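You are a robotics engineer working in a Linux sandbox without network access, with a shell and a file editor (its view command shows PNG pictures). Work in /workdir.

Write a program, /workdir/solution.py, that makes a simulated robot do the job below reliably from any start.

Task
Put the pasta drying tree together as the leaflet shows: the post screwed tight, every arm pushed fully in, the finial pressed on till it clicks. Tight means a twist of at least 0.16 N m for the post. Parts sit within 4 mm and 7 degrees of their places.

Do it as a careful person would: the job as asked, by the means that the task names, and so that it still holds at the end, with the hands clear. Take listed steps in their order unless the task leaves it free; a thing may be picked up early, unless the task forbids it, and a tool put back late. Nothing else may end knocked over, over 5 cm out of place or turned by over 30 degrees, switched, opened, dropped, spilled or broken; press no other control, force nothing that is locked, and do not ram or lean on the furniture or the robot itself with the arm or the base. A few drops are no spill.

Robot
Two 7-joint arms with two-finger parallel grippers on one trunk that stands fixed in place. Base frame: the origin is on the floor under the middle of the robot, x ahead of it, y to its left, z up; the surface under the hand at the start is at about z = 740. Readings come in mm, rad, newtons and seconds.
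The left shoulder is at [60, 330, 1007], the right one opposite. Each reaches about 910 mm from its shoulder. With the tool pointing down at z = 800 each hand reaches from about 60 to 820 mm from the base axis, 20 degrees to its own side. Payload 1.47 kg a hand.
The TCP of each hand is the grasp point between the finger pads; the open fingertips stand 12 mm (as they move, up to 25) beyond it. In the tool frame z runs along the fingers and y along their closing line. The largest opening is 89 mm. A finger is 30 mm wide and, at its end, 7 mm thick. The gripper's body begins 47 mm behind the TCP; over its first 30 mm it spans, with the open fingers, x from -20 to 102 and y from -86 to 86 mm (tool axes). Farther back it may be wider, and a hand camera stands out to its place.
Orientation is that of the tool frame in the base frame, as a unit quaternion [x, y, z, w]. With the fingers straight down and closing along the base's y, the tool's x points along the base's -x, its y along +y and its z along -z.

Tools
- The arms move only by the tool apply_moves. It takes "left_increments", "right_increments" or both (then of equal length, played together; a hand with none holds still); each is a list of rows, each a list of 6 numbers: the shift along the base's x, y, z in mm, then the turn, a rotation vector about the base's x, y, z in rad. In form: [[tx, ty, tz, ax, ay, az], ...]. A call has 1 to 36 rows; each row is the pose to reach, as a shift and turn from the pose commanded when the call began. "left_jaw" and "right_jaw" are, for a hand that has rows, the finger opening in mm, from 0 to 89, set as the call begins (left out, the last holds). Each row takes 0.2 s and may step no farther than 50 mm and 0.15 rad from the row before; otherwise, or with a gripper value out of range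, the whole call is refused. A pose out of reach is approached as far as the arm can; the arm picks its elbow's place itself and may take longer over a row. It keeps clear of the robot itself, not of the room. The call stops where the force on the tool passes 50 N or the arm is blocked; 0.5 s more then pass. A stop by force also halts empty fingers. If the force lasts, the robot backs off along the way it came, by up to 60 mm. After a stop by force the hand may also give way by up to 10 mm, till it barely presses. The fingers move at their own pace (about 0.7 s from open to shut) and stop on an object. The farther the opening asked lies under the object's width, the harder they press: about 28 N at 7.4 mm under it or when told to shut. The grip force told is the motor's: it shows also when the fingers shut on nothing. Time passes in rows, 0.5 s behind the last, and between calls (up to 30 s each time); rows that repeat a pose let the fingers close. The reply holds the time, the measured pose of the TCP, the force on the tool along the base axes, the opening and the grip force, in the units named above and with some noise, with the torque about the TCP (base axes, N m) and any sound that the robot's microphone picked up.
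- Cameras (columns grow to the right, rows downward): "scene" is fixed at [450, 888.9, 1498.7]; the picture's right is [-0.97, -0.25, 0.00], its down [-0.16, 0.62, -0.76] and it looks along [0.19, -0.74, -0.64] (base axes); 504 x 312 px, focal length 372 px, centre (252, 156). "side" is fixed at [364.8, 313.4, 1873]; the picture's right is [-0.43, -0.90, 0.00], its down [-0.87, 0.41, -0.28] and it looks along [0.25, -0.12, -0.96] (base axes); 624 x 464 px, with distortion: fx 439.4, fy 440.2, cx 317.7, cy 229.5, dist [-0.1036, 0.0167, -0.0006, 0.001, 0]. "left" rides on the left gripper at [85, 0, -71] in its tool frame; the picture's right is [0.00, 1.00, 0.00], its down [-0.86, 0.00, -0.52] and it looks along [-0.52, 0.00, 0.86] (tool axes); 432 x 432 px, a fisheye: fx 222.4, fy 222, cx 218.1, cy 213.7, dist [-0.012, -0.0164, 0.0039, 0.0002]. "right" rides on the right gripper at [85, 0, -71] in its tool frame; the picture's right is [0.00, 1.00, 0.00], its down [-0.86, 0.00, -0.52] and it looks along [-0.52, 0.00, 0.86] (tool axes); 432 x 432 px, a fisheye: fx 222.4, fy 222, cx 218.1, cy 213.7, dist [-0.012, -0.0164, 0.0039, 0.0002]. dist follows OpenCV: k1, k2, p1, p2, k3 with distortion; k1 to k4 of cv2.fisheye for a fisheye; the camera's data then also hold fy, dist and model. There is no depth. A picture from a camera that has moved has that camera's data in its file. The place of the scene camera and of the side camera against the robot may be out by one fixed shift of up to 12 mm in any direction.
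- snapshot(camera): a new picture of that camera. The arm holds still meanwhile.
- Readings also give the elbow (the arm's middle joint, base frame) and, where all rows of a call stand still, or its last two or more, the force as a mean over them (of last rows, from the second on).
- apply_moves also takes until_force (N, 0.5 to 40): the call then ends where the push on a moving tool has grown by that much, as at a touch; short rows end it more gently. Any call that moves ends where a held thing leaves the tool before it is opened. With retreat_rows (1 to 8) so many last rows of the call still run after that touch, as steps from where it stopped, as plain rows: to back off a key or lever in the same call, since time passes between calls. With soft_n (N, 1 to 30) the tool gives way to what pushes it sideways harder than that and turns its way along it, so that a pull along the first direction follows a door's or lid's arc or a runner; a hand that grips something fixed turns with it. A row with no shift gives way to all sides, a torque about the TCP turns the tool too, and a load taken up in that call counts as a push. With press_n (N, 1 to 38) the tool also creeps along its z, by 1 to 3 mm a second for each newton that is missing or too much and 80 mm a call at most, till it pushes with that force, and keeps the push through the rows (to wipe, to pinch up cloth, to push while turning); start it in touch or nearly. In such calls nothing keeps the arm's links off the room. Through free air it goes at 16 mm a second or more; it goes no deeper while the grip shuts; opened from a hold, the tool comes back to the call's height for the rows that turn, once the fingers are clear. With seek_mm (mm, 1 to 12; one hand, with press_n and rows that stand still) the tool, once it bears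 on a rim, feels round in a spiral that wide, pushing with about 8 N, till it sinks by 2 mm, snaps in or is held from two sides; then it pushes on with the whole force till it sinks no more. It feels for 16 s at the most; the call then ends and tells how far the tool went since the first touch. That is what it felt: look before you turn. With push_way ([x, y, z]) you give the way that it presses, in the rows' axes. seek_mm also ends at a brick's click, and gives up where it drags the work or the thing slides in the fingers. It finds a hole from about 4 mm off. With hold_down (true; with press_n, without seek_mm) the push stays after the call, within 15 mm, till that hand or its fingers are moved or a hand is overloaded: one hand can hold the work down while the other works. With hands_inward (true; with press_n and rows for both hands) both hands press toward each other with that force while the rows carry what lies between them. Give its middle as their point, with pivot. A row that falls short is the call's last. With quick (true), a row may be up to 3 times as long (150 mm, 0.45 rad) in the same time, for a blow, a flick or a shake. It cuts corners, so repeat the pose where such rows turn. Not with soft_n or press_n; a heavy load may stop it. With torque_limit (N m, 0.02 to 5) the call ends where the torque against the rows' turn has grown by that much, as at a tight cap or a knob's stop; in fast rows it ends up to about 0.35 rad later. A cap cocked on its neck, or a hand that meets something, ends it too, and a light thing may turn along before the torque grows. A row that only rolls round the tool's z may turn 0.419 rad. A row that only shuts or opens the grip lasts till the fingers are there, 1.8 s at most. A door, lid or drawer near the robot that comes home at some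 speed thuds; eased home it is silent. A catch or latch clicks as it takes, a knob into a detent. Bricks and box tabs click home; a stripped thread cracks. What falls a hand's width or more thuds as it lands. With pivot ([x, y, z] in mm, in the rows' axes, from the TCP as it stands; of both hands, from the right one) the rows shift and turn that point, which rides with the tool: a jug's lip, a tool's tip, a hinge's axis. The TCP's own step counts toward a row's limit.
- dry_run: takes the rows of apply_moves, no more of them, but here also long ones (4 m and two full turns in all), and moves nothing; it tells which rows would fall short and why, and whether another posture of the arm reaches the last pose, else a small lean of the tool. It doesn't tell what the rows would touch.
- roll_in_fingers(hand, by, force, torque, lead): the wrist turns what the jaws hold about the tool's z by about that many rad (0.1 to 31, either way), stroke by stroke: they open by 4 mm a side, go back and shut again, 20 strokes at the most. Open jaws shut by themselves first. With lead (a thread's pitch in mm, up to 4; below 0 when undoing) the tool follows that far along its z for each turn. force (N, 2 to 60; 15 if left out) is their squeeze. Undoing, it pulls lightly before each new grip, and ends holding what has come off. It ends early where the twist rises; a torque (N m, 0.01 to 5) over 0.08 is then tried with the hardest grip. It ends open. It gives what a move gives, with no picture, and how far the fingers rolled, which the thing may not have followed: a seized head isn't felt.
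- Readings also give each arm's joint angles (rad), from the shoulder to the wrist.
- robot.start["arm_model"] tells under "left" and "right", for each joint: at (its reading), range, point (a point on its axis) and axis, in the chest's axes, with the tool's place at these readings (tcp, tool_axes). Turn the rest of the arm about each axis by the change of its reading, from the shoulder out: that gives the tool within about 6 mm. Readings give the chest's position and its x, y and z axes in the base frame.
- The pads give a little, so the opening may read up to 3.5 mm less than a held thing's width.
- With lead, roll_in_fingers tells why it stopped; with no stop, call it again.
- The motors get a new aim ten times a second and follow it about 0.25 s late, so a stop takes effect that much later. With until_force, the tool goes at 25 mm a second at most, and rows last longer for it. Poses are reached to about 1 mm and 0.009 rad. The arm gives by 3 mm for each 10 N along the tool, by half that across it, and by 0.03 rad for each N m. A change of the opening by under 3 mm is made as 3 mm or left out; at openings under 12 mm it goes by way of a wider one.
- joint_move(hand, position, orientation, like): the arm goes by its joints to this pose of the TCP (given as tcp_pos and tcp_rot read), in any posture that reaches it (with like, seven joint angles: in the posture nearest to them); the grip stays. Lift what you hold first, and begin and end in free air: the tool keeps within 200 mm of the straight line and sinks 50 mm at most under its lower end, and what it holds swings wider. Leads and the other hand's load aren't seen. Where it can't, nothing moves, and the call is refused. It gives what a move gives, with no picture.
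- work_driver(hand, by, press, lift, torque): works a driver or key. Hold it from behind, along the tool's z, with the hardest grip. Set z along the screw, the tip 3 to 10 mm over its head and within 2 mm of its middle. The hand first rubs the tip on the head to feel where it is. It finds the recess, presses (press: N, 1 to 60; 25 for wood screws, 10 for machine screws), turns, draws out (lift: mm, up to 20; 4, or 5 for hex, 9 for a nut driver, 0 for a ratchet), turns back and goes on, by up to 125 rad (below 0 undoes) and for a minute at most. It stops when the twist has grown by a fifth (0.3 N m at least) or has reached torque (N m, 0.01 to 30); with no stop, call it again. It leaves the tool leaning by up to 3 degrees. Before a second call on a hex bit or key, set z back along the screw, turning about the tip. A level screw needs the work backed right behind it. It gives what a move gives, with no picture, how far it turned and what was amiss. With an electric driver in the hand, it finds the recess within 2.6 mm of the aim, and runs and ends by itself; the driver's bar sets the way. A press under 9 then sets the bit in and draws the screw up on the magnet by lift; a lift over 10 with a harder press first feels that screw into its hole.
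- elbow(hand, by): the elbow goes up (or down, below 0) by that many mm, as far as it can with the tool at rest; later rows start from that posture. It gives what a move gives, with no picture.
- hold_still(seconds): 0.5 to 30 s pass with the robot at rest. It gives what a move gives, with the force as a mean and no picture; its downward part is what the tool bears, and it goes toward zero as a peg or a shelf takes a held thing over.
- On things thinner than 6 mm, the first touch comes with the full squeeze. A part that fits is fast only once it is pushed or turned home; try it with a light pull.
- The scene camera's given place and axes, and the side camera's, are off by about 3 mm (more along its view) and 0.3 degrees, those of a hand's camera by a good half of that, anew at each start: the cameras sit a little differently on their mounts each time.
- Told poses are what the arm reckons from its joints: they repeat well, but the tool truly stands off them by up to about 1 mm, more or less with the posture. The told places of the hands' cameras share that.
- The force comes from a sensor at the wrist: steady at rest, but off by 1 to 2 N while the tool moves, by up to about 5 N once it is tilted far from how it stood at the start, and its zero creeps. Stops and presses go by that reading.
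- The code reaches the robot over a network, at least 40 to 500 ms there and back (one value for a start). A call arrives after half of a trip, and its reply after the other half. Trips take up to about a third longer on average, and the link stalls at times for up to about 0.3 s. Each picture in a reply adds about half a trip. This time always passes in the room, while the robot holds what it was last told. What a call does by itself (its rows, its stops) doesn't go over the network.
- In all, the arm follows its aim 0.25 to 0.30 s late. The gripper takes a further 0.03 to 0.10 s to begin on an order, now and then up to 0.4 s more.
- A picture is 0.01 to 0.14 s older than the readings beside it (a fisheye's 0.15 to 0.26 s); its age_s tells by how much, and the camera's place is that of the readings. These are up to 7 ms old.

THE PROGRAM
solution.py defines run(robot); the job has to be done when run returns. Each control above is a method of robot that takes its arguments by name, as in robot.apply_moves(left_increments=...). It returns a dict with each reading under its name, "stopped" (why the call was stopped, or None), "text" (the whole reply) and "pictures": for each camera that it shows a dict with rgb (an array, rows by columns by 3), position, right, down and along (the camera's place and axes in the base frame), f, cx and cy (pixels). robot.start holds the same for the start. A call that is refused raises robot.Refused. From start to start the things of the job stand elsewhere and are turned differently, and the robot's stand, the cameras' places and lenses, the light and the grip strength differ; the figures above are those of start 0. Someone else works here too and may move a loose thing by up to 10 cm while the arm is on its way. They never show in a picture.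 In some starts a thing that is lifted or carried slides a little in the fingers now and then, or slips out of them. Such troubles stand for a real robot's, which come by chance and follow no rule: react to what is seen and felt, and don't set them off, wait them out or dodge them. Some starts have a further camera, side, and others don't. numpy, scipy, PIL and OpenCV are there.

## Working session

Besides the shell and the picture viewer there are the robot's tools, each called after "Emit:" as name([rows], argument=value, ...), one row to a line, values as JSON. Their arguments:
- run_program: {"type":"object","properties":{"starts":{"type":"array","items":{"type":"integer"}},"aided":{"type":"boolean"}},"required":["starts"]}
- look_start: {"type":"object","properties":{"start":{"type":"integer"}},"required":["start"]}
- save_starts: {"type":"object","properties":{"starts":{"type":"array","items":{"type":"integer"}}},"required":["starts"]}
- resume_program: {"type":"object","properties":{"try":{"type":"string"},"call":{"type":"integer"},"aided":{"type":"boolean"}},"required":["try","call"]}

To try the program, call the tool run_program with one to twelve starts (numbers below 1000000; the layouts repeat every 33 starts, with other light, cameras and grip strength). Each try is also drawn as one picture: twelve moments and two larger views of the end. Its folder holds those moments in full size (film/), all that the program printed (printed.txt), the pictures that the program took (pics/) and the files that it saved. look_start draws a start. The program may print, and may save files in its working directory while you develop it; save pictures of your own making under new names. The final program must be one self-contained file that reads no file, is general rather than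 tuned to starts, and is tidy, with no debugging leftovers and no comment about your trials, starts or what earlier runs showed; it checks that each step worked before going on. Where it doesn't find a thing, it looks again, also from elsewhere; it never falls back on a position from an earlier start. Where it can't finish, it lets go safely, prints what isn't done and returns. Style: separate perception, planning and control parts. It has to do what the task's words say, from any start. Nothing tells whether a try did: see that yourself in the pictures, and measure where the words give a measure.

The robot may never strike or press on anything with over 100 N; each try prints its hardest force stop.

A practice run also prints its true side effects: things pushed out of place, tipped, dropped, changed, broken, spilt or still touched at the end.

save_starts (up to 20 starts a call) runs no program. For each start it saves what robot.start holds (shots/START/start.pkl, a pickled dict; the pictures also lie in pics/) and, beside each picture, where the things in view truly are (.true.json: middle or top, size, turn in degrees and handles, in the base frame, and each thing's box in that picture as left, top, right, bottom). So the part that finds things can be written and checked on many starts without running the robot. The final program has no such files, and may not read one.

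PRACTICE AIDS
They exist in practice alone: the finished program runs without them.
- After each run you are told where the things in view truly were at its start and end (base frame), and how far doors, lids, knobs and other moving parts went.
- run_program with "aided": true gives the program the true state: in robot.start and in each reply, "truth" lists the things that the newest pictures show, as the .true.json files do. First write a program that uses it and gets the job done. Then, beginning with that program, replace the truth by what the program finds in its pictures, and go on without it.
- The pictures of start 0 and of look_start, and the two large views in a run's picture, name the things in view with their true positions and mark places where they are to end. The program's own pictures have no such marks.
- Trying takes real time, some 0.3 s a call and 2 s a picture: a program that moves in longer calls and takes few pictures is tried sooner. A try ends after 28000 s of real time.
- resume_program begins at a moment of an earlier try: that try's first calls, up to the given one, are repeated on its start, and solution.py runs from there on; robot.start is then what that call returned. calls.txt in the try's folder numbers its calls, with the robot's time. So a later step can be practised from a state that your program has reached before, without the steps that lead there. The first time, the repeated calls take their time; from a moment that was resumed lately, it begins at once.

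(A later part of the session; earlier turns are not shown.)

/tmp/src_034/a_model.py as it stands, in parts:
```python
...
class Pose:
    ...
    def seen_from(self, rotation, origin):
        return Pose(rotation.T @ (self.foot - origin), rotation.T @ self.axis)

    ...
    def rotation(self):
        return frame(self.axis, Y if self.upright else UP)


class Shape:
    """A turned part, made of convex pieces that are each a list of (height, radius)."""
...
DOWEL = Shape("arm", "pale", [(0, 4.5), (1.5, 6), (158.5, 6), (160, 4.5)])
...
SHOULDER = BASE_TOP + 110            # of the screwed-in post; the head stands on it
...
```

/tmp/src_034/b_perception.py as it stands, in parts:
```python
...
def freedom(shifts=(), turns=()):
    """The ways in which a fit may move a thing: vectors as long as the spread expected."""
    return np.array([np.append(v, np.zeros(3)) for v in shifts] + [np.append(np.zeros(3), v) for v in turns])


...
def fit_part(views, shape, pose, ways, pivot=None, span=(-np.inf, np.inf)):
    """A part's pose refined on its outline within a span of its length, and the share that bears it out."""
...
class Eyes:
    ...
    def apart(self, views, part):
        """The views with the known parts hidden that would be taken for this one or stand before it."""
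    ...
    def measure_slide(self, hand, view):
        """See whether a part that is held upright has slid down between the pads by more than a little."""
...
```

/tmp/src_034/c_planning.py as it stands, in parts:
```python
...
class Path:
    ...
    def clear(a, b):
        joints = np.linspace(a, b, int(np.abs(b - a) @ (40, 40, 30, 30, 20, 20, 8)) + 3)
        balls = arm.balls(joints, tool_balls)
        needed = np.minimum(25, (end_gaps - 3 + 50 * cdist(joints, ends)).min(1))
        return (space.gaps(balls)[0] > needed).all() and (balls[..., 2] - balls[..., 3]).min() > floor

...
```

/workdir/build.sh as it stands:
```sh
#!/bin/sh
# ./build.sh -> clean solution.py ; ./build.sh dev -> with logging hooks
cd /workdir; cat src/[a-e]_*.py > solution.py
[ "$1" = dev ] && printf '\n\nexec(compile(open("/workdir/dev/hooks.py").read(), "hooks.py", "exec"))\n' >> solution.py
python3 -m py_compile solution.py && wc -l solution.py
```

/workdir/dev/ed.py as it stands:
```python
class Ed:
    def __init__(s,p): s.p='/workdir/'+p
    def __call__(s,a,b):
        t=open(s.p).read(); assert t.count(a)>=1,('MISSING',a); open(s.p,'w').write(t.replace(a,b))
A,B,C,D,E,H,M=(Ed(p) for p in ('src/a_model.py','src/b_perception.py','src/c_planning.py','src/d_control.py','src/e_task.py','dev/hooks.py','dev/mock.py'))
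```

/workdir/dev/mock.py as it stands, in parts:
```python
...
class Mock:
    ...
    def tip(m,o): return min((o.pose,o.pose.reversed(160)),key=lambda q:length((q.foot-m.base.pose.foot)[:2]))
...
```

```bash
cd /workdir/dev; python3 - <<'E'
from ed import *
D("""            self.commanded = self.rotation, self.position       # the arm lets up as the jaws open
""","""            if self.commanded:
                self.commanded = self.rotation, self.position       # the arm lets up as the jaws open
""")
A('''FITTED_DOWEL = Shape(''','''LIT_DOWEL = Shape("arm", "bright", *DOWEL.pieces)                           # as it shows against other pale wood
FITTED_DOWEL = Shape(''')
B('''    def measure_held(self, hand, view, touched=False):
        """Measure how a part sits between the pads. A touch has told how far it has slid along its axis."""
        part, (x, y, z), axis = hand.part, hand.rotation.T, hand.held_pose.axis
        if part.shape is not DOWEL:
            self.measure_slide(hand, view)
        # Of a slim part, one picture cannot tell a slide along its axis from a sag.
        across, pitch = (2.5, 0.04) if part.shape is not DOWEL else (1.0, 0.06) if touched else (0.3, 0.006)
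        ways = freedom([(0.3 if touched else 2.5) * axis, 0.4 * y, across * np.cross(axis, y)],
                       [pitch * y, 0.005 * x, 0.005 * z])
        pose, share = fit_part(self.apart([view], part), part.shape, hand.held_pose, ways, hand.position,
                               (-1, 30 if part.shape is DOWEL else np.inf))
        if share > 0.5:
            hand.in_hand = pose.seen_from(hand.rotation, hand.position)
''','''    @staticmethod
    def fit_held(hand, views, shape, spreads, span):
        """Refine a hold, which may be off along the part, across it and in pitch; tells whether that was clear."""
        (x, y, z), axis, (along, across, pitch) = hand.rotation.T, hand.held_pose.axis, spreads
        ways = freedom([along * axis, 0.4 * y, across * np.cross(axis, y)], [pitch * y, 0.005 * x, 0.005 * z])
        pose, share = fit_part(views, shape, hand.held_pose, ways, hand.position, (-1, span))
        if share > 0.5:
            hand.in_hand = pose.seen_from(hand.rotation, hand.position)
        return share > 0.5

    def measure_held(self, hand, view):
        """Measure how an upright part sits between the pads."""
        self.measure_slide(hand, view)
        self.fit_held(hand, self.apart([view], hand.part), hand.part.shape, (2.5, 2.5, 0.04), np.inf)

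    def measure_held_arm(self, hand, view, touched):
        """Measure a held arm's tip. One picture cannot tell a sag from a slide, unless a touch has told the slide."""
        spreads = (0.3, 1.0, 0.06) if touched else (2.5, 0.3, 0.006)
        if not self.fit_held(hand, self.apart([view], hand.part), DOWEL, spreads, 30):
            self.fit_held(hand, [view], LIT_DOWEL, spreads, 30)
''')
E("eyes.measure_held(hand, view, touched=attempt > 0)","eyes.measure_held_arm(hand, view, touched=attempt > 0)")
E("if hand.held_pose.foot[2] - SHOULDER > 4:","if hand.held_pose.foot[2] - SHOULDER > 7:")
E
cd ..; ./build.sh; awk 'length>120{print FILENAME": "FNR}' src/*.py; grep -n "Setback\|HEARD" runs/034_*/log.txt | grep -v "snap$" | cut -c1-190 | sed 's/STOP stopped.*HEARD/HEARD/' | head -30; for s in 65 69 71; do echo -- $s; grep -A32 "== push_arm" runs/034_start$s/log.txt | grep -v "snap\|fit " | cut -c1-130 | sed 's/STOP stopped in row.*/STOP/' | tail -14; done
```

```text
2575 solution.py
runs/034_start62/log.txt:72:[38 75] >>> Setback: the post is not where it was.
runs/034_start62/log.txt:632:[419 691] >>> Setback: the right hand was held up (out of reach).
runs/034_start63/log.txt:581:[389 629] >>> Setback: the right hand was held up (out of reach).
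runs/034_start66/log.txt:52:[27 56]   L J [693.4 193.8 937. ] F [ 0.  -0.8  0.3] Tz 0.01 w 0.0 HEARD thud Jerr 1.7
runs/034_start66/log.txt:53:[27 56] >>> Setback: the post slipped out of the fingers.
runs/034_start66/log.txt:462:[306 564] >>> Setback: the arm slipped out of the fingers.
runs/034_start68/log.txt:42:[19 34] >>> Setback: the post has to be taken in another way.
runs/034_start70/log.txt:209:[142 252] >>> Setback: the arm does not go into its hole.
runs/034_start70/log.txt:268:[181 310] >>> Setback: the arm slipped out of the fingers.
runs/034_start71/log.txt:166:[111 225] >>> Setback: the head does not go all the way down.
runs/034_start72/log.txt:26:[9 20] >>> Setback: the base is not where it was.
runs/034_start72/log.txt:254:[176 352]   L 7 [457.1 248.8 927.9] F [-0.2 -0.6  0.2] Tz 0.09 w 0.0 HEARD thud
runs/034_start72/log.txt:255:[176 352] >>> Setback: the arm slipped out of the fingers.
-- 65
[412 751]   L 1 [ 541.5    3.  1055.3] F [ 0.4  0.  -0.1] Tz -0.01 w 41.9  
[413 752]   L 1 [ 541.5    3.  1055.3] F [0.1 0.3 2.7] Tz 0.0 w 41.9  
[414 752]     arm 6 None
[415 755]   R 3 [ 558.5 -203.5  997. ] F [-0.5  0.5  0.9] Tz -0.05 w 0.0  
[416 760]   R 25 [ 556.6 -175.2 1008.9] F [-0.7 -1.   1.4] Tz -0.08 w 0.0 until_=5 STOP
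[417 762]   R 5 [ 557.1 -173.  1010.8] F [-0.3 -7.1  1. ] Tz -0.11 w 0.0 press_=7  
[418 764]   R 3 [ 555.3 -189.  1000.9] F [-0.4  0.3  1. ] Tz -0.04 w 0.0  
[419 765]   R 2 [ 557.8 -193.6 1000.2] F [-1.4  0.2  0.9] Tz -0.14 w 0.0  
[420 766]   R 3 [ 560.2 -235.1 1014.5] F [-1.1  0.1  0.5] Tz -0.11 w 0.0  
[420 766] == look_over
[421 767]   L 1 [ 541.7    3.8 1055.4] F [ 0.5  0.1 -0.3] Tz 0.0 w 60.1  
[422 769]   L 3 [ 542.     3.1 1082.9] F [ 0.2  0.1 -0.1] Tz 0.0 w 60.1  
[423 770]   L 1 [ 542.1    3.1 1082.9] F [ 0.3  0.2 -0.2] Tz 0.0 w 0.0  
[424 774]   L J [ 353.5  290.5 1145.1] F [ 0.7 -0.3  0.6] Tz 0.01 w 0.0   Jerr 0.01
-- 69
[393 772]     arm 0 None
[394 774]   R 3 [ 486.9 -155.9  900.5] F [-1.3 -0.2  0.6] Tz -0.13 w 0.0  
[395 780]   R 25 [ 489.7 -127.9  912.6] F [-1.7 -1.5  0.8] Tz -0.13 w 0.0 until_=5 STOP
[396 782]   R 5 [ 490.  -127.1  913.6] F [-1.9 -6.9  0.2] Tz -0.14 w 0.0 press_=7  
[397 783]   R 2 [ 486.8 -141.4  904.8] F [-1.6 -0.1  0.3] Tz -0.15 w 0.0  
[398 784]   R 2 [ 488.  -146.5  905.1] F [-1.6  0.   0.4] Tz -0.14 w 0.0  
[399 786]   R 3 [ 483.7 -186.8  918.2] F [-1.5 -0.1  0.4] Tz -0.13 w 0.0  
[399 786] == look_over
[400 787]   L 1 [ 501.9   50.6 1055. ] F [-0.3  0.8 -0.4] Tz 0.01 w 60.0  
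[401 789]   L 3 [ 502.    50.9 1083. ] F [-0.5  0.9 -0.6] Tz 0.01 w 60.0  
[402 790]   L 1 [ 502.    50.8 1083. ] F [-0.4  0.8 -0.6] Tz 0.0 w 0.0  
[403 794]   R J [ 353.3 -290.8 1145.9] F [ 0.  -1.7  0.7] Tz 0.12 w 0.0   Jerr 0.01
[404 796]   L J [ 420.6   70.5 1158.8] F [-0.1  0.8 -0.7] Tz -0.02 w 0.0   Jerr 0.18
[405 797]   L J [ 455.1    4.2 1133. ] F [-0.3  0.7 -0.9] Tz -0.06 w 0.0   Jerr 0.01
-- 71
[390 715]     arm 1 None
[391 717]   R 3 [ 464.  -183.4  916.6] F [0.  0.2 0.3] Tz 0.01 w 0.0  
[392 722]   R 25 [ 476.7 -158.5  929. ] F [-0.5 -0.9  0.1] Tz 0.0 w 0.0 until_=5 STOP
[393 724]   R 5 [ 478.2 -157.4  930. ] F [-2.8 -6.   0. ] Tz 0.02 w 0.0 press_=7  
[394 725]   R 2 [ 468.6 -171.7  920.9] F [0.2 0.3 0. ] Tz 0.01 w 0.0  
[395 726]   R 2 [ 468.5 -174.8  920.1] F [ 0.   0.3 -0.1] Tz -0.01 w 0.0  
[396 728]   R 4 [ 449.3 -213.7  933.9] F [0.2 0.3 0.2] Tz 0.01 w 0.0  
[396 728] == look_over
[397 729]   L 1 [ 555.5    2.4 1054.7] F [0.4 0.  1. ] Tz -0.02 w 60.0  
[398 731]   L 3 [ 555.6    3.4 1082.9] F [-0.2 -0.3  0.6] Tz -0.01 w 60.0  
[399 732]   L 1 [ 555.6    3.4 1083.1] F [-0.2 -0.3  0.7] Tz -0.01 w 0.0  
[400 736]   R J [ 353.9 -291.1 1144.9] F [0.  0.4 0. ] Tz -0.01 w 0.0   Jerr 0.01
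[401 737]   L J [ 509.1  -44.5 1133.6] F [ 0.4 -0.5  0.6] Tz 0.06 w 0.0   Jerr 0.01
[402 738]   L 1 [ 508.7  -44.9 1133.4] F [ 0.2 -0.5  0.7] Tz 0.03 w 0.0  
```

```bash
cd /workdir/dev; grep -h -B1 ">>> Arm" ../runs/034_*/log.txt | grep "  arm [0-9]" | awk '{print $5}' | sort -n | tr '\n' ' '; echo; export OMP_NUM_THREADS=1; (python3 mock.py 14 15 > /tmp/m_a.txt 2>&1 &); python3 mock.py 16 17 drop=5 2>&1 | cut -c1-300; sleep 5; cut -c1-300 /tmp/m_a.txt; cd ..; ./build.sh dev; cp -r src /tmp/src_035
```

```text
-2.8 -2.7 -2.7 -2.4 -2.4 -2.3 -2.2 -2.1 -2.0 -1.9 -1.7 -1.7 -1.7 -1.6 -1.5 -1.5 -1.4 -1.4 -1.3 -1.2 -1.2 -1.2 -1.1 -1.1 -1.0 -1.0 -1.0 -1.0 -0.9 -0.9 -0.9 -0.9 -0.9 -0.9 -0.9 -0.9 -0.8 -0.8 -0.7 -0.7 -0.7 -0.7 -0.7 -0.7 -0.7 -0.7 -0.6 -0.4 -0.4 -0.4 -0.4 -0.4 -0.3 -0.3 -0.2 -0.2 -0.2 -0.2 -0.2 -0.2 -0.1 -0.1 -0.0 -0.0 -0.0 0.0 0.0 None None None None 0.1 0.1 0.1 0.1 0.1 0.2 0.2 0.2 0.2 0.3 0.4 0.4 0.4 0.4 0.4 0.5 0.8 0.9 1.1 1.1 1.1 1.3 1.3 1.4 1.5 
16 OK sim 671s calls 398 pics 71 cpu 53s grips 13 {'held arm hits arm': (143, None), 'pushed 1': (358, np.float64(0.9))} ['Setback: the arm slipped out of the fingers.']
17 OK sim 607s calls 353 pics 58 cpu 43s grips 12 {'held arm hits arm': (150, None)} ['Setback: the arm slipped out of the fingers.']
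14 OK sim 583s calls 344 pics 55 cpu 36s grips 11 {'rim finial': (328, np.float64(0.7))} []
15 OK sim 643s calls 373 pics 62 cpu 35s grips 12 {} ['Setback: the arm has to be taken in another way.']
2578 solution.py
```

Emit:
run_program(starts=[73,74,75,76,77,78,79,80,81,82,83,84], aided=true)

```text
start 73: the program ran to its end; ended at 1157 s after 619 calls; force stops 0; side effects: none; picture: runs/035_start73/film.png
truly, at the start (base frame, mm): round tree base middle [585.0, -18.0, 759.0], turned -81.0 degrees; drilled head middle [811.0, -9.0, 826.0], turned -111.0 degrees; dowel arm middle [540.0, 384.0, 760.0], turned -128.0 degrees; dowel arm middle [557.0, -344.0, 760.0], turned -70.0 degrees; dowel arm middle [574.0, 357.0, 760.0], turned -128.0 degrees; dowel arm middle [598.0, -329.0, 760.0], turned -70.0 degrees; dowel arm middle [609.0, 330.0, 760.0], turned -128.0 degrees; dowel arm middle [639.0, -314.0, 760.0], turned -70.0 degrees; dowel arm middle [643.0, 303.0, 760.0], turned -128.0 degrees; dowel arm middle [681.0, -298.0, 760.0], turned -70.0 degrees; post middle [556.0, 172.0, 761.0], turned -168.0 degrees; ball finial middle [440.0, 181.0, 758.0], turned -8.0 degrees; dowel rest middle [591.0, 344.0, 750.0], turned -128.0 degrees; dowel rest middle [619.0, -321.0, 750.0], turned -70.0 degrees
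truly, at the end (base frame, mm): round tree base middle [549.0, 2.0, 759.0], turned -42.0 degrees; drilled head middle [549.0, 2.0, 962.0], turned 56.0 degrees; dowel arm middle [589.0, 61.0, 974.0], turned 55.0 degrees; dowel arm middle [509.0, -58.0, 910.0], turned -124.0 degrees; dowel arm middle [479.0, -12.0, 990.0], turned 11.0 degrees; dowel arm middle [620.0, 16.0, 925.0], turned 11.0 degrees; dowel arm middle [609.0, -37.0, 1006.0], turned 147.0 degrees; dowel arm middle [489.0, 42.0, 942.0], turned 146.0 degrees; dowel arm middle [536.0, 74.0, 1022.0], turned -80.0 degrees; dowel arm middle [560.0, -69.0, 958.0], turned -81.0 degrees; post middle [549.0, 2.0, 833.0], turned 145.0 degrees; ball finial middle [482.0, 762.0, 756.0], turned -20.0 degrees
Setback: the post slipped out of the fingers.
The post is tight, at 0.36 N m.
Setback: the finial slipped out of the fingers.
Setback: the finial is not where it was.
Setback: the finial cannot be found.
Setback: the finial is not where it was.
Setback: the finial cannot be found.
Setback: the finial is not where it was.
Setback: the finial cannot be found.
Setback: the finial cannot be found.
Setback: the finial cannot be found.
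Setback: the finial cannot be found.
Not done: the finial is not on the head; the finial has not clicked.

start 74: the program ran to its end; ended at 731 s after 417 calls; force stops 0; side effects: none; picture: runs/035_start74/film.png
truly, at the start (base frame, mm): round tree base middle [481.0, 157.0, 759.0], turned 119.0 degrees; drilled head middle [536.0, -106.0, 826.0], turned 118.0 degrees; dowel arm middle [601.0, 391.0, 760.0], turned -74.0 degrees; dowel arm middle [612.0, -149.0, 760.0], turned -96.0 degrees; dowel arm middle [644.0, 403.0, 760.0], turned -74.0 degrees; dowel arm middle [656.0, -154.0, 760.0], turned -96.0 degrees; dowel arm middle [686.0, 415.0, 760.0], turned -74.0 degrees; dowel arm middle [700.0, -159.0, 760.0], turned -96.0 degrees; dowel arm middle [728.0, 427.0, 760.0], turned -74.0 degrees; dowel arm middle [743.0, -164.0, 760.0], turned -96.0 degrees; post middle [697.0, 247.0, 761.0], turned 8.0 degrees; ball finial middle [448.0, -65.0, 758.0], turned -64.0 degrees; dowel rest middle [678.0, -157.0, 750.0], turned -96.0 degrees
truly, at the end (base frame, mm): round tree base middle [469.0, 92.0, 759.0], turned -1.0 degrees; drilled head middle [469.0, 92.0, 962.0], turned 44.0 degrees; dowel arm middle [397.0, 93.0, 990.0], turned -2.0 degrees; dowel arm middle [419.0, 143.0, 942.0], turned 134.0 degrees; dowel arm middle [519.0, 41.0, 1006.0], turned 134.0 degrees; dowel arm middle [540.0, 91.0, 926.0], turned -1.0 degrees; dowel arm middle [469.0, 163.0, 1022.0], turned -90.0 degrees; dowel arm middle [468.0, 20.0, 958.0], turned -91.0 degrees; dowel arm middle [520.0, 141.0, 974.0], turned -136.0 degrees; dowel arm middle [417.0, 41.0, 909.0], turned -136.0 degrees; post middle [469.0, 92.0, 833.0], turned -54.0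 degrees; ball finial middle [469.0, 92.0, 1056.0], turned -64.0 degrees
The post is tight, at 0.54 N m.
The finial has clicked.
The tree is put together.

start 75: the program ran to its end; ended at 670 s after 392 calls; force stops 0; side effects: none; picture: runs/035_start75/film.png
truly, at the start (base frame, mm): round tree base middle [477.0, 82.0, 759.0], turned 5.0 degrees; drilled head middle [624.0, 48.0, 826.0], turned -98.0 degrees; dowel arm middle [383.0, 376.0, 760.0], turned -121.0 degrees; dowel arm middle [345.0, -265.0, 760.0], turned -99.0 degrees; dowel arm middle [421.0, 353.0, 760.0], turned -121.0 degrees; dowel arm middle [389.0, -272.0, 760.0], turned -99.0 degrees; dowel arm middle [458.0, 330.0, 760.0], turned -121.0 degrees; dowel arm middle [432.0, -279.0, 760.0], turned -99.0 degrees; dowel arm middle [496.0, 307.0, 760.0], turned -121.0 degrees; dowel arm middle [476.0, -285.0, 760.0], turned -99.0 degrees; post middle [567.0, -106.0, 761.0], turned -145.0 degrees; ball finial middle [431.0, -89.0, 758.0], turned -113.0 degrees; dowel rest middle [411.0, -275.0, 750.0], turned -99.0 degrees; dowel rest middle [439.0, 341.0, 750.0], turned -121.0 degrees; leaflet middle [773.0, 326.0, 873.0], turned -85.0 degrees
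truly, at the end (base frame, mm): round tree base middle [478.0, 83.0, 759.0], turned -118.0 degrees; drilled head middle [478.0, 83.0, 962.0], turned -135.0 degrees; dowel arm middle [479.0, 154.0, 958.0], turned -91.0 degrees; dowel arm middle [479.0, 11.0, 1022.0], turned -89.0 degrees; dowel arm middle [528.0, 31.0, 942.0], turned 134.0 degrees; dowel arm middle [428.0, 32.0, 974.0], turned 45.0 degrees; dowel arm middle [530.0, 133.0, 909.0], turned 45.0 degrees; dowel arm middle [428.0, 133.0, 1006.0], turned 135.0 degrees; dowel arm middle [406.0, 83.0, 926.0], turned 0.0 degrees; dowel arm middle [549.0, 83.0, 990.0], turned 0.0 degrees; post middle [478.0, 83.0, 833.0], turned 162.0 degrees; ball finial middle [478.0, 83.0, 1056.0], turned -98.0 degrees; dowel rest middle [410.0, -275.0, 750.0], turned -99.0 degrees; dowel rest middle [439.0, 341.0, 750.0], turned -122.0 degrees
The post is tight, at 0.39 N m.
The finial has clicked.
The tree is put together.

start 76: the program ran to its end; ended at 682 s after 397 calls; force stops 0; side effects: none; picture: runs/035_start76/film.png
truly, at the start (base frame, mm): round tree base middle [583.0, 63.0, 759.0], turned 110.0 degrees; drilled head middle [795.0, -94.0, 826.0], turned 43.0 degrees; dowel arm middle [632.0, 333.0, 760.0], turned -59.0 degrees; dowel arm middle [545.0, -164.0, 760.0], turned -95.0 degrees; dowel arm middle [669.0, 356.0, 760.0], turned -59.0 degrees; dowel arm middle [588.0, -168.0, 760.0], turned -95.0 degrees; dowel arm middle [707.0, 379.0, 760.0], turned -59.0 degrees; dowel arm middle [632.0, -171.0, 760.0], turned -95.0 degrees; dowel arm middle [744.0, 402.0, 760.0], turned -59.0 degrees; dowel arm middle [676.0, -175.0, 760.0], turned -95.0 degrees; post middle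 [483.0, 352.0, 761.0], turned -156.0 degrees; ball finial middle [880.0, -72.0, 758.0], turned -82.0 degrees; dowel rest middle [610.0, -170.0, 750.0], turned -95.0 degrees
truly, at the end (base frame, mm): round tree base middle [493.0, 71.0, 759.0], turned 13.0 degrees; drilled head middle [493.0, 71.0, 962.0], turned 44.0 degrees; dowel arm middle [493.0, 142.0, 1022.0], turned -90.0 degrees; dowel arm middle [565.0, 70.0, 926.0], turned -1.0 degrees; dowel arm middle [542.0, 20.0, 1006.0], turned 134.0 degrees; dowel arm middle [491.0, 0.0, 958.0], turned -91.0 degrees; dowel arm middle [421.0, 73.0, 990.0], turned -1.0 degrees; dowel arm middle [442.0, 122.0, 942.0], turned 135.0 degrees; dowel arm middle [544.0, 120.0, 974.0], turned -137.0 degrees; dowel arm middle [440.0, 21.0, 909.0], turned -136.0 degrees; post middle [493.0, 71.0, 833.0], turned -10.0 degrees; ball finial middle [493.0, 71.0, 1056.0], turned -52.0 degrees
The post is tight, at 0.36 N m.
The finial has clicked.
The tree is put together.

start 77: the program ran to its end; ended at 957 s after 496 calls; force stops 0; side effects: none; picture: runs/035_start77/film.png
truly, at the start (base frame, mm): round tree base middle [703.0, -4.0, 759.0], turned -80.0 degrees; drilled head middle [542.0, -34.0, 826.0], turned 147.0 degrees; dowel arm middle [571.0, 363.0, 760.0], turned -101.0 degrees; dowel arm middle [576.0, -311.0, 760.0], turned -102.0 degrees; dowel arm middle [614.0, 354.0, 760.0], turned -101.0 degrees; dowel arm middle [619.0, -321.0, 760.0], turned -102.0 degrees; dowel arm middle [658.0, 346.0, 760.0], turned -101.0 degrees; dowel arm middle [662.0, -330.0, 760.0], turned -102.0 degrees; dowel arm middle [701.0, 337.0, 760.0], turned -101.0 degrees; dowel arm middle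 [705.0, -340.0, 760.0], turned -102.0 degrees; post middle [808.0, 184.0, 761.0], turned 178.0 degrees; ball finial middle [681.0, 145.0, 758.0], turned -128.0 degrees; dowel rest middle [636.0, 350.0, 750.0], turned -101.0 degrees
truly, at the end (base frame, mm): round tree base middle [585.0, 1.0, 759.0], turned -37.0 degrees; drilled head middle [585.0, 0.0, 962.0], turned -132.0 degrees; dowel arm middle [635.0, 54.0, 909.0], turned 47.0 degrees; dowel arm middle [589.0, -71.0, 1022.0], turned -87.0 degrees; dowel arm middle [513.0, -3.0, 926.0], turned 3.0 degrees; dowel arm middle [657.0, 5.0, 990.0], turned 3.0 degrees; dowel arm middle [637.0, -50.0, 942.0], turned 136.0 degrees; dowel arm middle [533.0, 48.0, 1006.0], turned 138.0 degrees; dowel arm middle [579.0, 72.0, 958.0], turned -85.0 degrees; dowel arm middle [537.0, -52.0, 974.0], turned -132.0 degrees; post middle [585.0, 1.0, 833.0], turned 130.0 degrees; ball finial middle [585.0, 0.0, 1056.0], turned 120.0 degrees
Setback: the head slipped out of the fingers.
The post is tight, at 0.51 N m.
Setback: the arm slipped out of the fingers.
Setback: the arm has to be taken in another way.
The finial has clicked.
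The tree is put together.

start 78: the program ran to its end; ended at 766 s after 402 calls; force stops 0; side effects: none; picture: runs/035_start78/film.png
truly, at the start (base frame, mm): round tree base middle [518.0, 69.0, 759.0], turned -88.0 degrees; drilled head middle [377.0, -177.0, 826.0], turned -24.0 degrees; dowel arm middle [387.0, 292.0, 760.0], turned -55.0 degrees; dowel arm middle [513.0, -180.0, 760.0], turned -63.0 degrees; dowel arm middle [423.0, 317.0, 760.0], turned -55.0 degrees; dowel arm middle [552.0, -160.0, 760.0], turned -63.0 degrees; dowel arm middle [460.0, 342.0, 760.0], turned -55.0 degrees; dowel arm middle [591.0, -141.0, 760.0], turned -63.0 degrees; dowel arm middle [496.0, 367.0, 760.0], turned -55.0 degrees; dowel arm middle [631.0, -121.0, 760.0], turned -63.0 degrees; post middle [732.0, 41.0, 761.0], turned -103.0 degrees; ball finial middle [372.0, -10.0, 758.0], turned -113.0 degrees; dowel rest middle [572.0, -150.0, 750.0], turned -63.0 degrees; dowel rest middle [441.0, 329.0, 750.0], turned -55.0 degrees; leaflet middle [762.0, 410.0, 873.0], turned -83.0 degrees
truly, at the end (base frame, mm): round tree base middle [493.0, 79.0, 759.0], turned 161.0 degrees; drilled head middle [493.0, 79.0, 962.0], turned 46.0 degrees; dowel arm middle [495.0, 150.0, 1022.0], turned -91.0 degrees; dowel arm middle [565.0, 81.0, 926.0], turned 1.0 degrees; dowel arm middle [544.0, 29.0, 1006.0], turned 136.0 degrees; dowel arm middle [441.0, 129.0, 941.0], turned 136.0 degrees; dowel arm middle [544.0, 130.0, 974.0], turned -135.0 degrees; dowel arm middle [495.0, 7.0, 958.0], turned -89.0 degrees; dowel arm middle [421.0, 79.0, 990.0], turned 0.0 degrees; dowel arm middle [443.0, 27.0, 909.0], turned -133.0 degrees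; post middle [493.0, 79.0, 833.0], turned -154.0 degrees; ball finial middle [493.0, 79.0, 1056.0], turned -144.0 degrees; dowel rest middle [441.0, 329.0, 750.0], turned -55.0 degrees
The post is tight, at 0.55 N m.
The finial has clicked.
The tree is put together.

start 79: the program ran to its end; ended at 989 s after 634 calls; force stops 0; side effects: none; picture: runs/035_start79/film.png
truly, at the start (base frame, mm): round tree base middle [779.0, -64.0, 759.0], turned -158.0 degrees; drilled head middle [480.0, -172.0, 826.0], turned -162.0 degrees; dowel arm middle [510.0, 263.0, 760.0], turned -123.0 degrees; dowel arm middle [551.0, -283.0, 760.0], turned -100.0 degrees; dowel arm middle [547.0, 239.0, 760.0], turned -123.0 degrees; dowel arm middle [594.0, -290.0, 760.0], turned -100.0 degrees; dowel arm middle [584.0, 215.0, 760.0], turned -123.0 degrees; dowel arm middle [637.0, -298.0, 760.0], turned -100.0 degrees; dowel arm middle [621.0, 191.0, 760.0], turned -123.0 degrees; dowel arm middle [681.0, -305.0, 760.0], turned -100.0 degrees; post middle [591.0, -22.0, 761.0], turned 72.0 degrees; ball finial middle [467.0, -293.0, 758.0], turned 92.0 degrees; dowel rest middle [616.0, -294.0, 750.0], turned -100.0 degrees; dowel rest middle [565.0, 227.0, 750.0], turned -123.0 degrees
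truly, at the end (base frame, mm): round tree base middle [513.0, -32.0, 759.0], turned -136.0 degrees; drilled head middle [513.0, -32.0, 963.0], turned -108.0 degrees; dowel arm middle [701.0, 27.0, 746.0], turned 128.0 degrees; dowel arm middle [479.0, 30.0, 958.0], turned 119.0 degrees; dowel arm middle [579.0, 1.0, 990.0], turned -154.0 degrees; dowel arm middle [449.0, -69.0, 926.0], turned -150.0 degrees; dowel arm middle [493.0, -105.0, 974.0], turned 74.0 degrees; dowel arm middle [585.0, -56.0, 942.0], turned -18.0 degrees; dowel arm middle [621.0, 191.0, 760.0], turned 57.0 degrees; dowel arm middle [541.0, 41.0, 909.0], turned 69.0 degrees; post middle [513.0, -32.0, 834.0], turned -4.0 degrees; ball finial middle [467.0, -293.0, 758.0], turned 92.0 degrees
The post is tight, at 0.39 N m.
Setback: an arm has not stayed in its hole.
Setback: the arm is not where it was.
Setback: the next hole is not where it should be.
Setback: the next hole is not where it should be.
Setback: the next hole is not where it should be.
Setback: the next hole is not where it should be.
Setback: the next hole is not where it should be.
Setback: the next hole is not where it should be.
Setback: the next hole is not where it should be.
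Setback: the next hole is not where it should be.
Not done: only 7 of 8 arms are in; the arms have not been looked over; the finial is not on the head; the finial has not clicked.

start 80: the program ran to its end; ended at 839 s after 410 calls; force stops 0; side effects: none; picture: runs/035_start80/film.png
truly, at the start (base frame, mm): round tree base middle [656.0, -20.0, 759.0], turned 105.0 degrees; drilled head middle [855.0, -183.0, 826.0], turned 2.0 degrees; dowel arm middle [449.0, 331.0, 760.0], turned -88.0 degrees; dowel arm middle [498.0, -252.0, 760.0], turned -89.0 degrees; dowel arm middle [493.0, 332.0, 760.0], turned -88.0 degrees; dowel arm middle [542.0, -251.0, 760.0], turned -89.0 degrees; dowel arm middle [537.0, 333.0, 760.0], turned -88.0 degrees; dowel arm middle [586.0, -250.0, 760.0], turned -89.0 degrees; dowel arm middle [581.0, 334.0, 760.0], turned -88.0 degrees; dowel arm middle [630.0, -250.0, 760.0], turned -89.0 degrees; post middle [760.0, 180.0, 761.0], turned -100.0 degrees; ball finial middle [456.0, 128.0, 758.0], turned 151.0 degrees; dowel rest middle [515.0, 332.0, 750.0], turned -88.0 degrees; dowel rest middle [564.0, -251.0, 750.0], turned -89.0 degrees
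truly, at the end (base frame, mm): round tree base middle [544.0, 2.0, 759.0], turned 152.0 degrees; drilled head middle [544.0, 2.0, 962.0], turned 41.0 degrees; dowel arm middle [550.0, 73.0, 1022.0], turned -94.0 degrees; dowel arm middle [616.0, -3.0, 925.0], turned -3.0 degrees; dowel arm middle [591.0, -52.0, 1006.0], turned 131.0 degrees; dowel arm middle [489.0, -46.0, 909.0], turned -139.0 degrees; dowel arm middle [599.0, 48.0, 973.0], turned -139.0 degrees; dowel arm middle [497.0, 56.0, 941.0], turned 131.0 degrees; dowel arm middle [473.0, 8.0, 990.0], turned -5.0 degrees; dowel arm middle [539.0, -70.0, 957.0], turned -94.0 degrees; post middle [544.0, 2.0, 833.0], turned 91.0 degrees; ball finial middle [544.0, 2.0, 1056.0], turned 167.0 degrees; dowel rest middle [515.0, 333.0, 750.0], turned -88.0 degrees
The post is tight, at 0.53 N m.
The finial has clicked.
The tree is put together.

start 81: the program ran to its end; ended at 687 s after 436 calls; force stops 0; side effects: none; picture: runs/035_start81/film.png
truly, at the start (base frame, mm): round tree base middle [654.0, -35.0, 759.0], turned -128.0 degrees; drilled head middle [846.0, -134.0, 826.0], turned -64.0 degrees; dowel arm middle [619.0, 356.0, 760.0], turned -103.0 degrees; dowel arm middle [631.0, -276.0, 760.0], turned -104.0 degrees; dowel arm middle [662.0, 346.0, 760.0], turned -103.0 degrees; dowel arm middle [673.0, -286.0, 760.0], turned -104.0 degrees; dowel arm middle [705.0, 335.0, 760.0], turned -103.0 degrees; dowel arm middle [716.0, -297.0, 760.0], turned -104.0 degrees; dowel arm middle [748.0, 325.0, 760.0], turned -103.0 degrees; dowel arm middle [759.0, -307.0, 760.0], turned -104.0 degrees; post middle [676.0, 185.0, 761.0], turned -8.0 degrees; ball finial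 middle [519.0, -209.0, 758.0], turned -114.0 degrees; striped gauge pin middle [646.0, 970.0, 800.0], turned -90.0 degrees
truly, at the end (base frame, mm): round tree base middle [542.0, 1.0, 759.0], turned -147.0 degrees; drilled head middle [542.0, 1.0, 962.0], turned 25.0 degrees; dowel arm middle [475.0, 25.0, 989.0], turned -20.0 degrees; dowel arm middle [477.0, -31.0, 909.0], turned -154.0 degrees; dowel arm middle [570.0, -65.0, 1006.0], turned 113.0 degrees; dowel arm middle [610.0, -23.0, 925.0], turned -19.0 degrees; dowel arm middle [607.0, 31.0, 974.0], turned 25.0 degrees; dowel arm middle [512.0, 66.0, 942.0], turned 116.0 degrees; dowel arm middle [567.0, 67.0, 1022.0], turned -110.0 degrees; dowel arm middle [518.0, -67.0, 958.0], turned -110.0 degrees; post middle [542.0, 1.0, 833.0], turned 25.0 degrees; ball finial middle [542.0, 1.0, 1056.0], turned -84.0 degrees
The post is tight, at 0.45 N m.
Setback: the arm has to be taken in another way.
The finial has clicked.
The tree is put together.

start 82: the program ran to its end; ended at 710 s after 438 calls; force stops 0; side effects: none; picture: runs/035_start82/film.png
truly, at the start (base frame, mm): round tree base middle [550.0, 134.0, 759.0], turned -109.0 degrees; drilled head middle [388.0, -107.0, 826.0], turned 26.0 degrees; dowel arm middle [428.0, 481.0, 760.0], turned -102.0 degrees; dowel arm middle [557.0, -94.0, 760.0], turned -112.0 degrees; dowel arm middle [471.0, 472.0, 760.0], turned -102.0 degrees; dowel arm middle [598.0, -111.0, 760.0], turned -112.0 degrees; dowel arm middle [514.0, 462.0, 760.0], turned -102.0 degrees; dowel arm middle [639.0, -127.0, 760.0], turned -112.0 degrees; dowel arm middle [557.0, 453.0, 760.0], turned -102.0 degrees; dowel arm middle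 [679.0, -144.0, 760.0], turned -112.0 degrees; post middle [763.0, 418.0, 761.0], turned 132.0 degrees; ball finial middle [606.0, 295.0, 758.0], turned 71.0 degrees; dowel rest middle [618.0, -119.0, 750.0], turned -112.0 degrees; dowel rest middle [493.0, 467.0, 750.0], turned -102.0 degrees
truly, at the end (base frame, mm): round tree base middle [468.0, 101.0, 759.0], turned 115.0 degrees; drilled head middle [469.0, 101.0, 962.0], turned 59.0 degrees; dowel arm middle [451.0, 170.0, 1022.0], turned -75.0 degrees; dowel arm middle [487.0, 32.0, 957.0], turned -75.0 degrees; dowel arm middle [531.0, 66.0, 1006.0], turned 151.0 degrees; dowel arm middle [538.0, 120.0, 926.0], turned 15.0 degrees; dowel arm middle [399.0, 84.0, 990.0], turned 15.0 degrees; dowel arm middle [407.0, 138.0, 941.0], turned 149.0 degrees; dowel arm middle [505.0, 163.0, 974.0], turned 59.0 degrees; dowel arm middle [432.0, 39.0, 909.0], turned -120.0 degrees; post middle [468.0, 101.0, 833.0], turned -161.0 degrees; ball finial middle [469.0, 101.0, 1056.0], turned 57.0 degrees
Setback: the base is not where it was.
The post is tight, at 0.38 N m.
The finial has clicked.
The tree is put together.

start 83: the program ran to its end; ended at 702 s after 434 calls; force stops 0; side effects: none; picture: runs/035_start83/film.png
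truly, at the start (base frame, mm): round tree base middle [467.0, -75.0, 759.0], turned -144.0 degrees; drilled head middle [748.0, 11.0, 826.0], turned -177.0 degrees; dowel arm middle [470.0, 174.0, 760.0], turned -82.0 degrees; dowel arm middle [420.0, -369.0, 760.0], turned -65.0 degrees; dowel arm middle [513.0, 180.0, 760.0], turned -82.0 degrees; dowel arm middle [460.0, -350.0, 760.0], turned -65.0 degrees; dowel arm middle [557.0, 187.0, 760.0], turned -82.0 degrees; dowel arm middle [500.0, -332.0, 760.0], turned -65.0 degrees; dowel arm middle [600.0, 193.0, 760.0], turned -82.0 degrees; dowel arm middle [540.0, -314.0, 760.0], turned -65.0 degrees; post middle [393.0, 145.0, 761.0], turned 115.0 degrees; ball finial middle [683.0, -72.0, 758.0], turned 164.0 degrees; dowel rest middle [480.0, -341.0, 750.0], turned -65.0 degrees; dowel rest middle [535.0, 183.0, 750.0], turned -82.0 degrees
truly, at the end (base frame, mm): round tree base middle [467.0, -75.0, 759.0], turned -144.0 degrees; drilled head middle [467.0, -75.0, 962.0], turned -133.0 degrees; dowel arm middle [466.0, -4.0, 958.0], turned -90.0 degrees; dowel arm middle [469.0, -146.0, 1022.0], turned -88.0 degrees; dowel arm middle [395.0, -77.0, 926.0], turned 1.0 degrees; dowel arm middle [415.0, -27.0, 1006.0], turned 137.0 degrees; dowel arm middle [518.0, -23.0, 909.0], turned -134.0 degrees; dowel arm middle [538.0, -73.0, 990.0], turned 2.0 degrees; dowel arm middle [519.0, -125.0, 942.0], turned 136.0 degrees; dowel arm middle [418.0, -127.0, 974.0], turned -133.0 degrees; post middle [467.0, -75.0, 833.0], turned 60.0 degrees; ball finial middle [467.0, -75.0, 1056.0], turned 154.0 degrees; dowel rest middle [479.0, -341.0, 750.0], turned -65.0 degrees
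The post is tight, at 0.58 N m.
Setback: the arm slipped out of the fingers.
The finial has clicked.
The tree is put together.

start 84: the program ran to its end; ended at 831 s after 469 calls; force stops 0; side effects: none; picture: runs/035_start84/film.png
truly, at the start (base frame, mm): round tree base middle [470.0, 178.0, 759.0], turned -151.0 degrees; drilled head middle [741.0, 125.0, 826.0], turned 117.0 degrees; dowel arm middle [600.0, 463.0, 760.0], turned -118.0 degrees; dowel arm middle [524.0, -174.0, 760.0], turned -102.0 degrees; dowel arm middle [639.0, 442.0, 760.0], turned -118.0 degrees; dowel arm middle [567.0, -182.0, 760.0], turned -102.0 degrees; dowel arm middle [678.0, 422.0, 760.0], turned -118.0 degrees; dowel arm middle [610.0, -191.0, 760.0], turned -102.0 degrees; dowel arm middle [717.0, 401.0, 760.0], turned -118.0 degrees; dowel arm middle [653.0, -200.0, 760.0], turned -102.0 degrees; post middle [620.0, -3.0, 761.0], turned -176.0 degrees; ball finial middle [420.0, -236.0, 758.0], turned 19.0 degrees; dowel rest middle [588.0, -187.0, 750.0], turned -102.0 degrees
truly, at the end (base frame, mm): round tree base middle [469.0, 90.0, 759.0], turned 89.0 degrees; drilled head middle [469.0, 91.0, 962.0], turned -119.0 degrees; dowel arm middle [450.0, 159.0, 958.0], turned 105.0 degrees; dowel arm middle [488.0, 22.0, 1022.0], turned -74.0 degrees; dowel arm middle [531.0, 55.0, 941.0], turned -30.0 degrees; dowel arm middle [407.0, 125.0, 1006.0], turned 151.0 degrees; dowel arm middle [400.0, 71.0, 926.0], turned -164.0 degrees; dowel arm middle [537.0, 111.0, 990.0], turned 17.0 degrees; dowel arm middle [504.0, 154.0, 909.0], turned 61.0 degrees; dowel arm middle [433.0, 28.0, 974.0], turned -120.0 degrees; post middle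 [469.0, 90.0, 833.0], turned -61.0 degrees; ball finial middle [469.0, 91.0, 1056.0], turned 49.0 degrees
The post is tight, at 0.53 N m.
Setback: the head slipped out of the fingers.
Setback: the head has to be taken in another way.
Setback: the head has to be taken in another way.
The finial has clicked.
The tree is put together.
```

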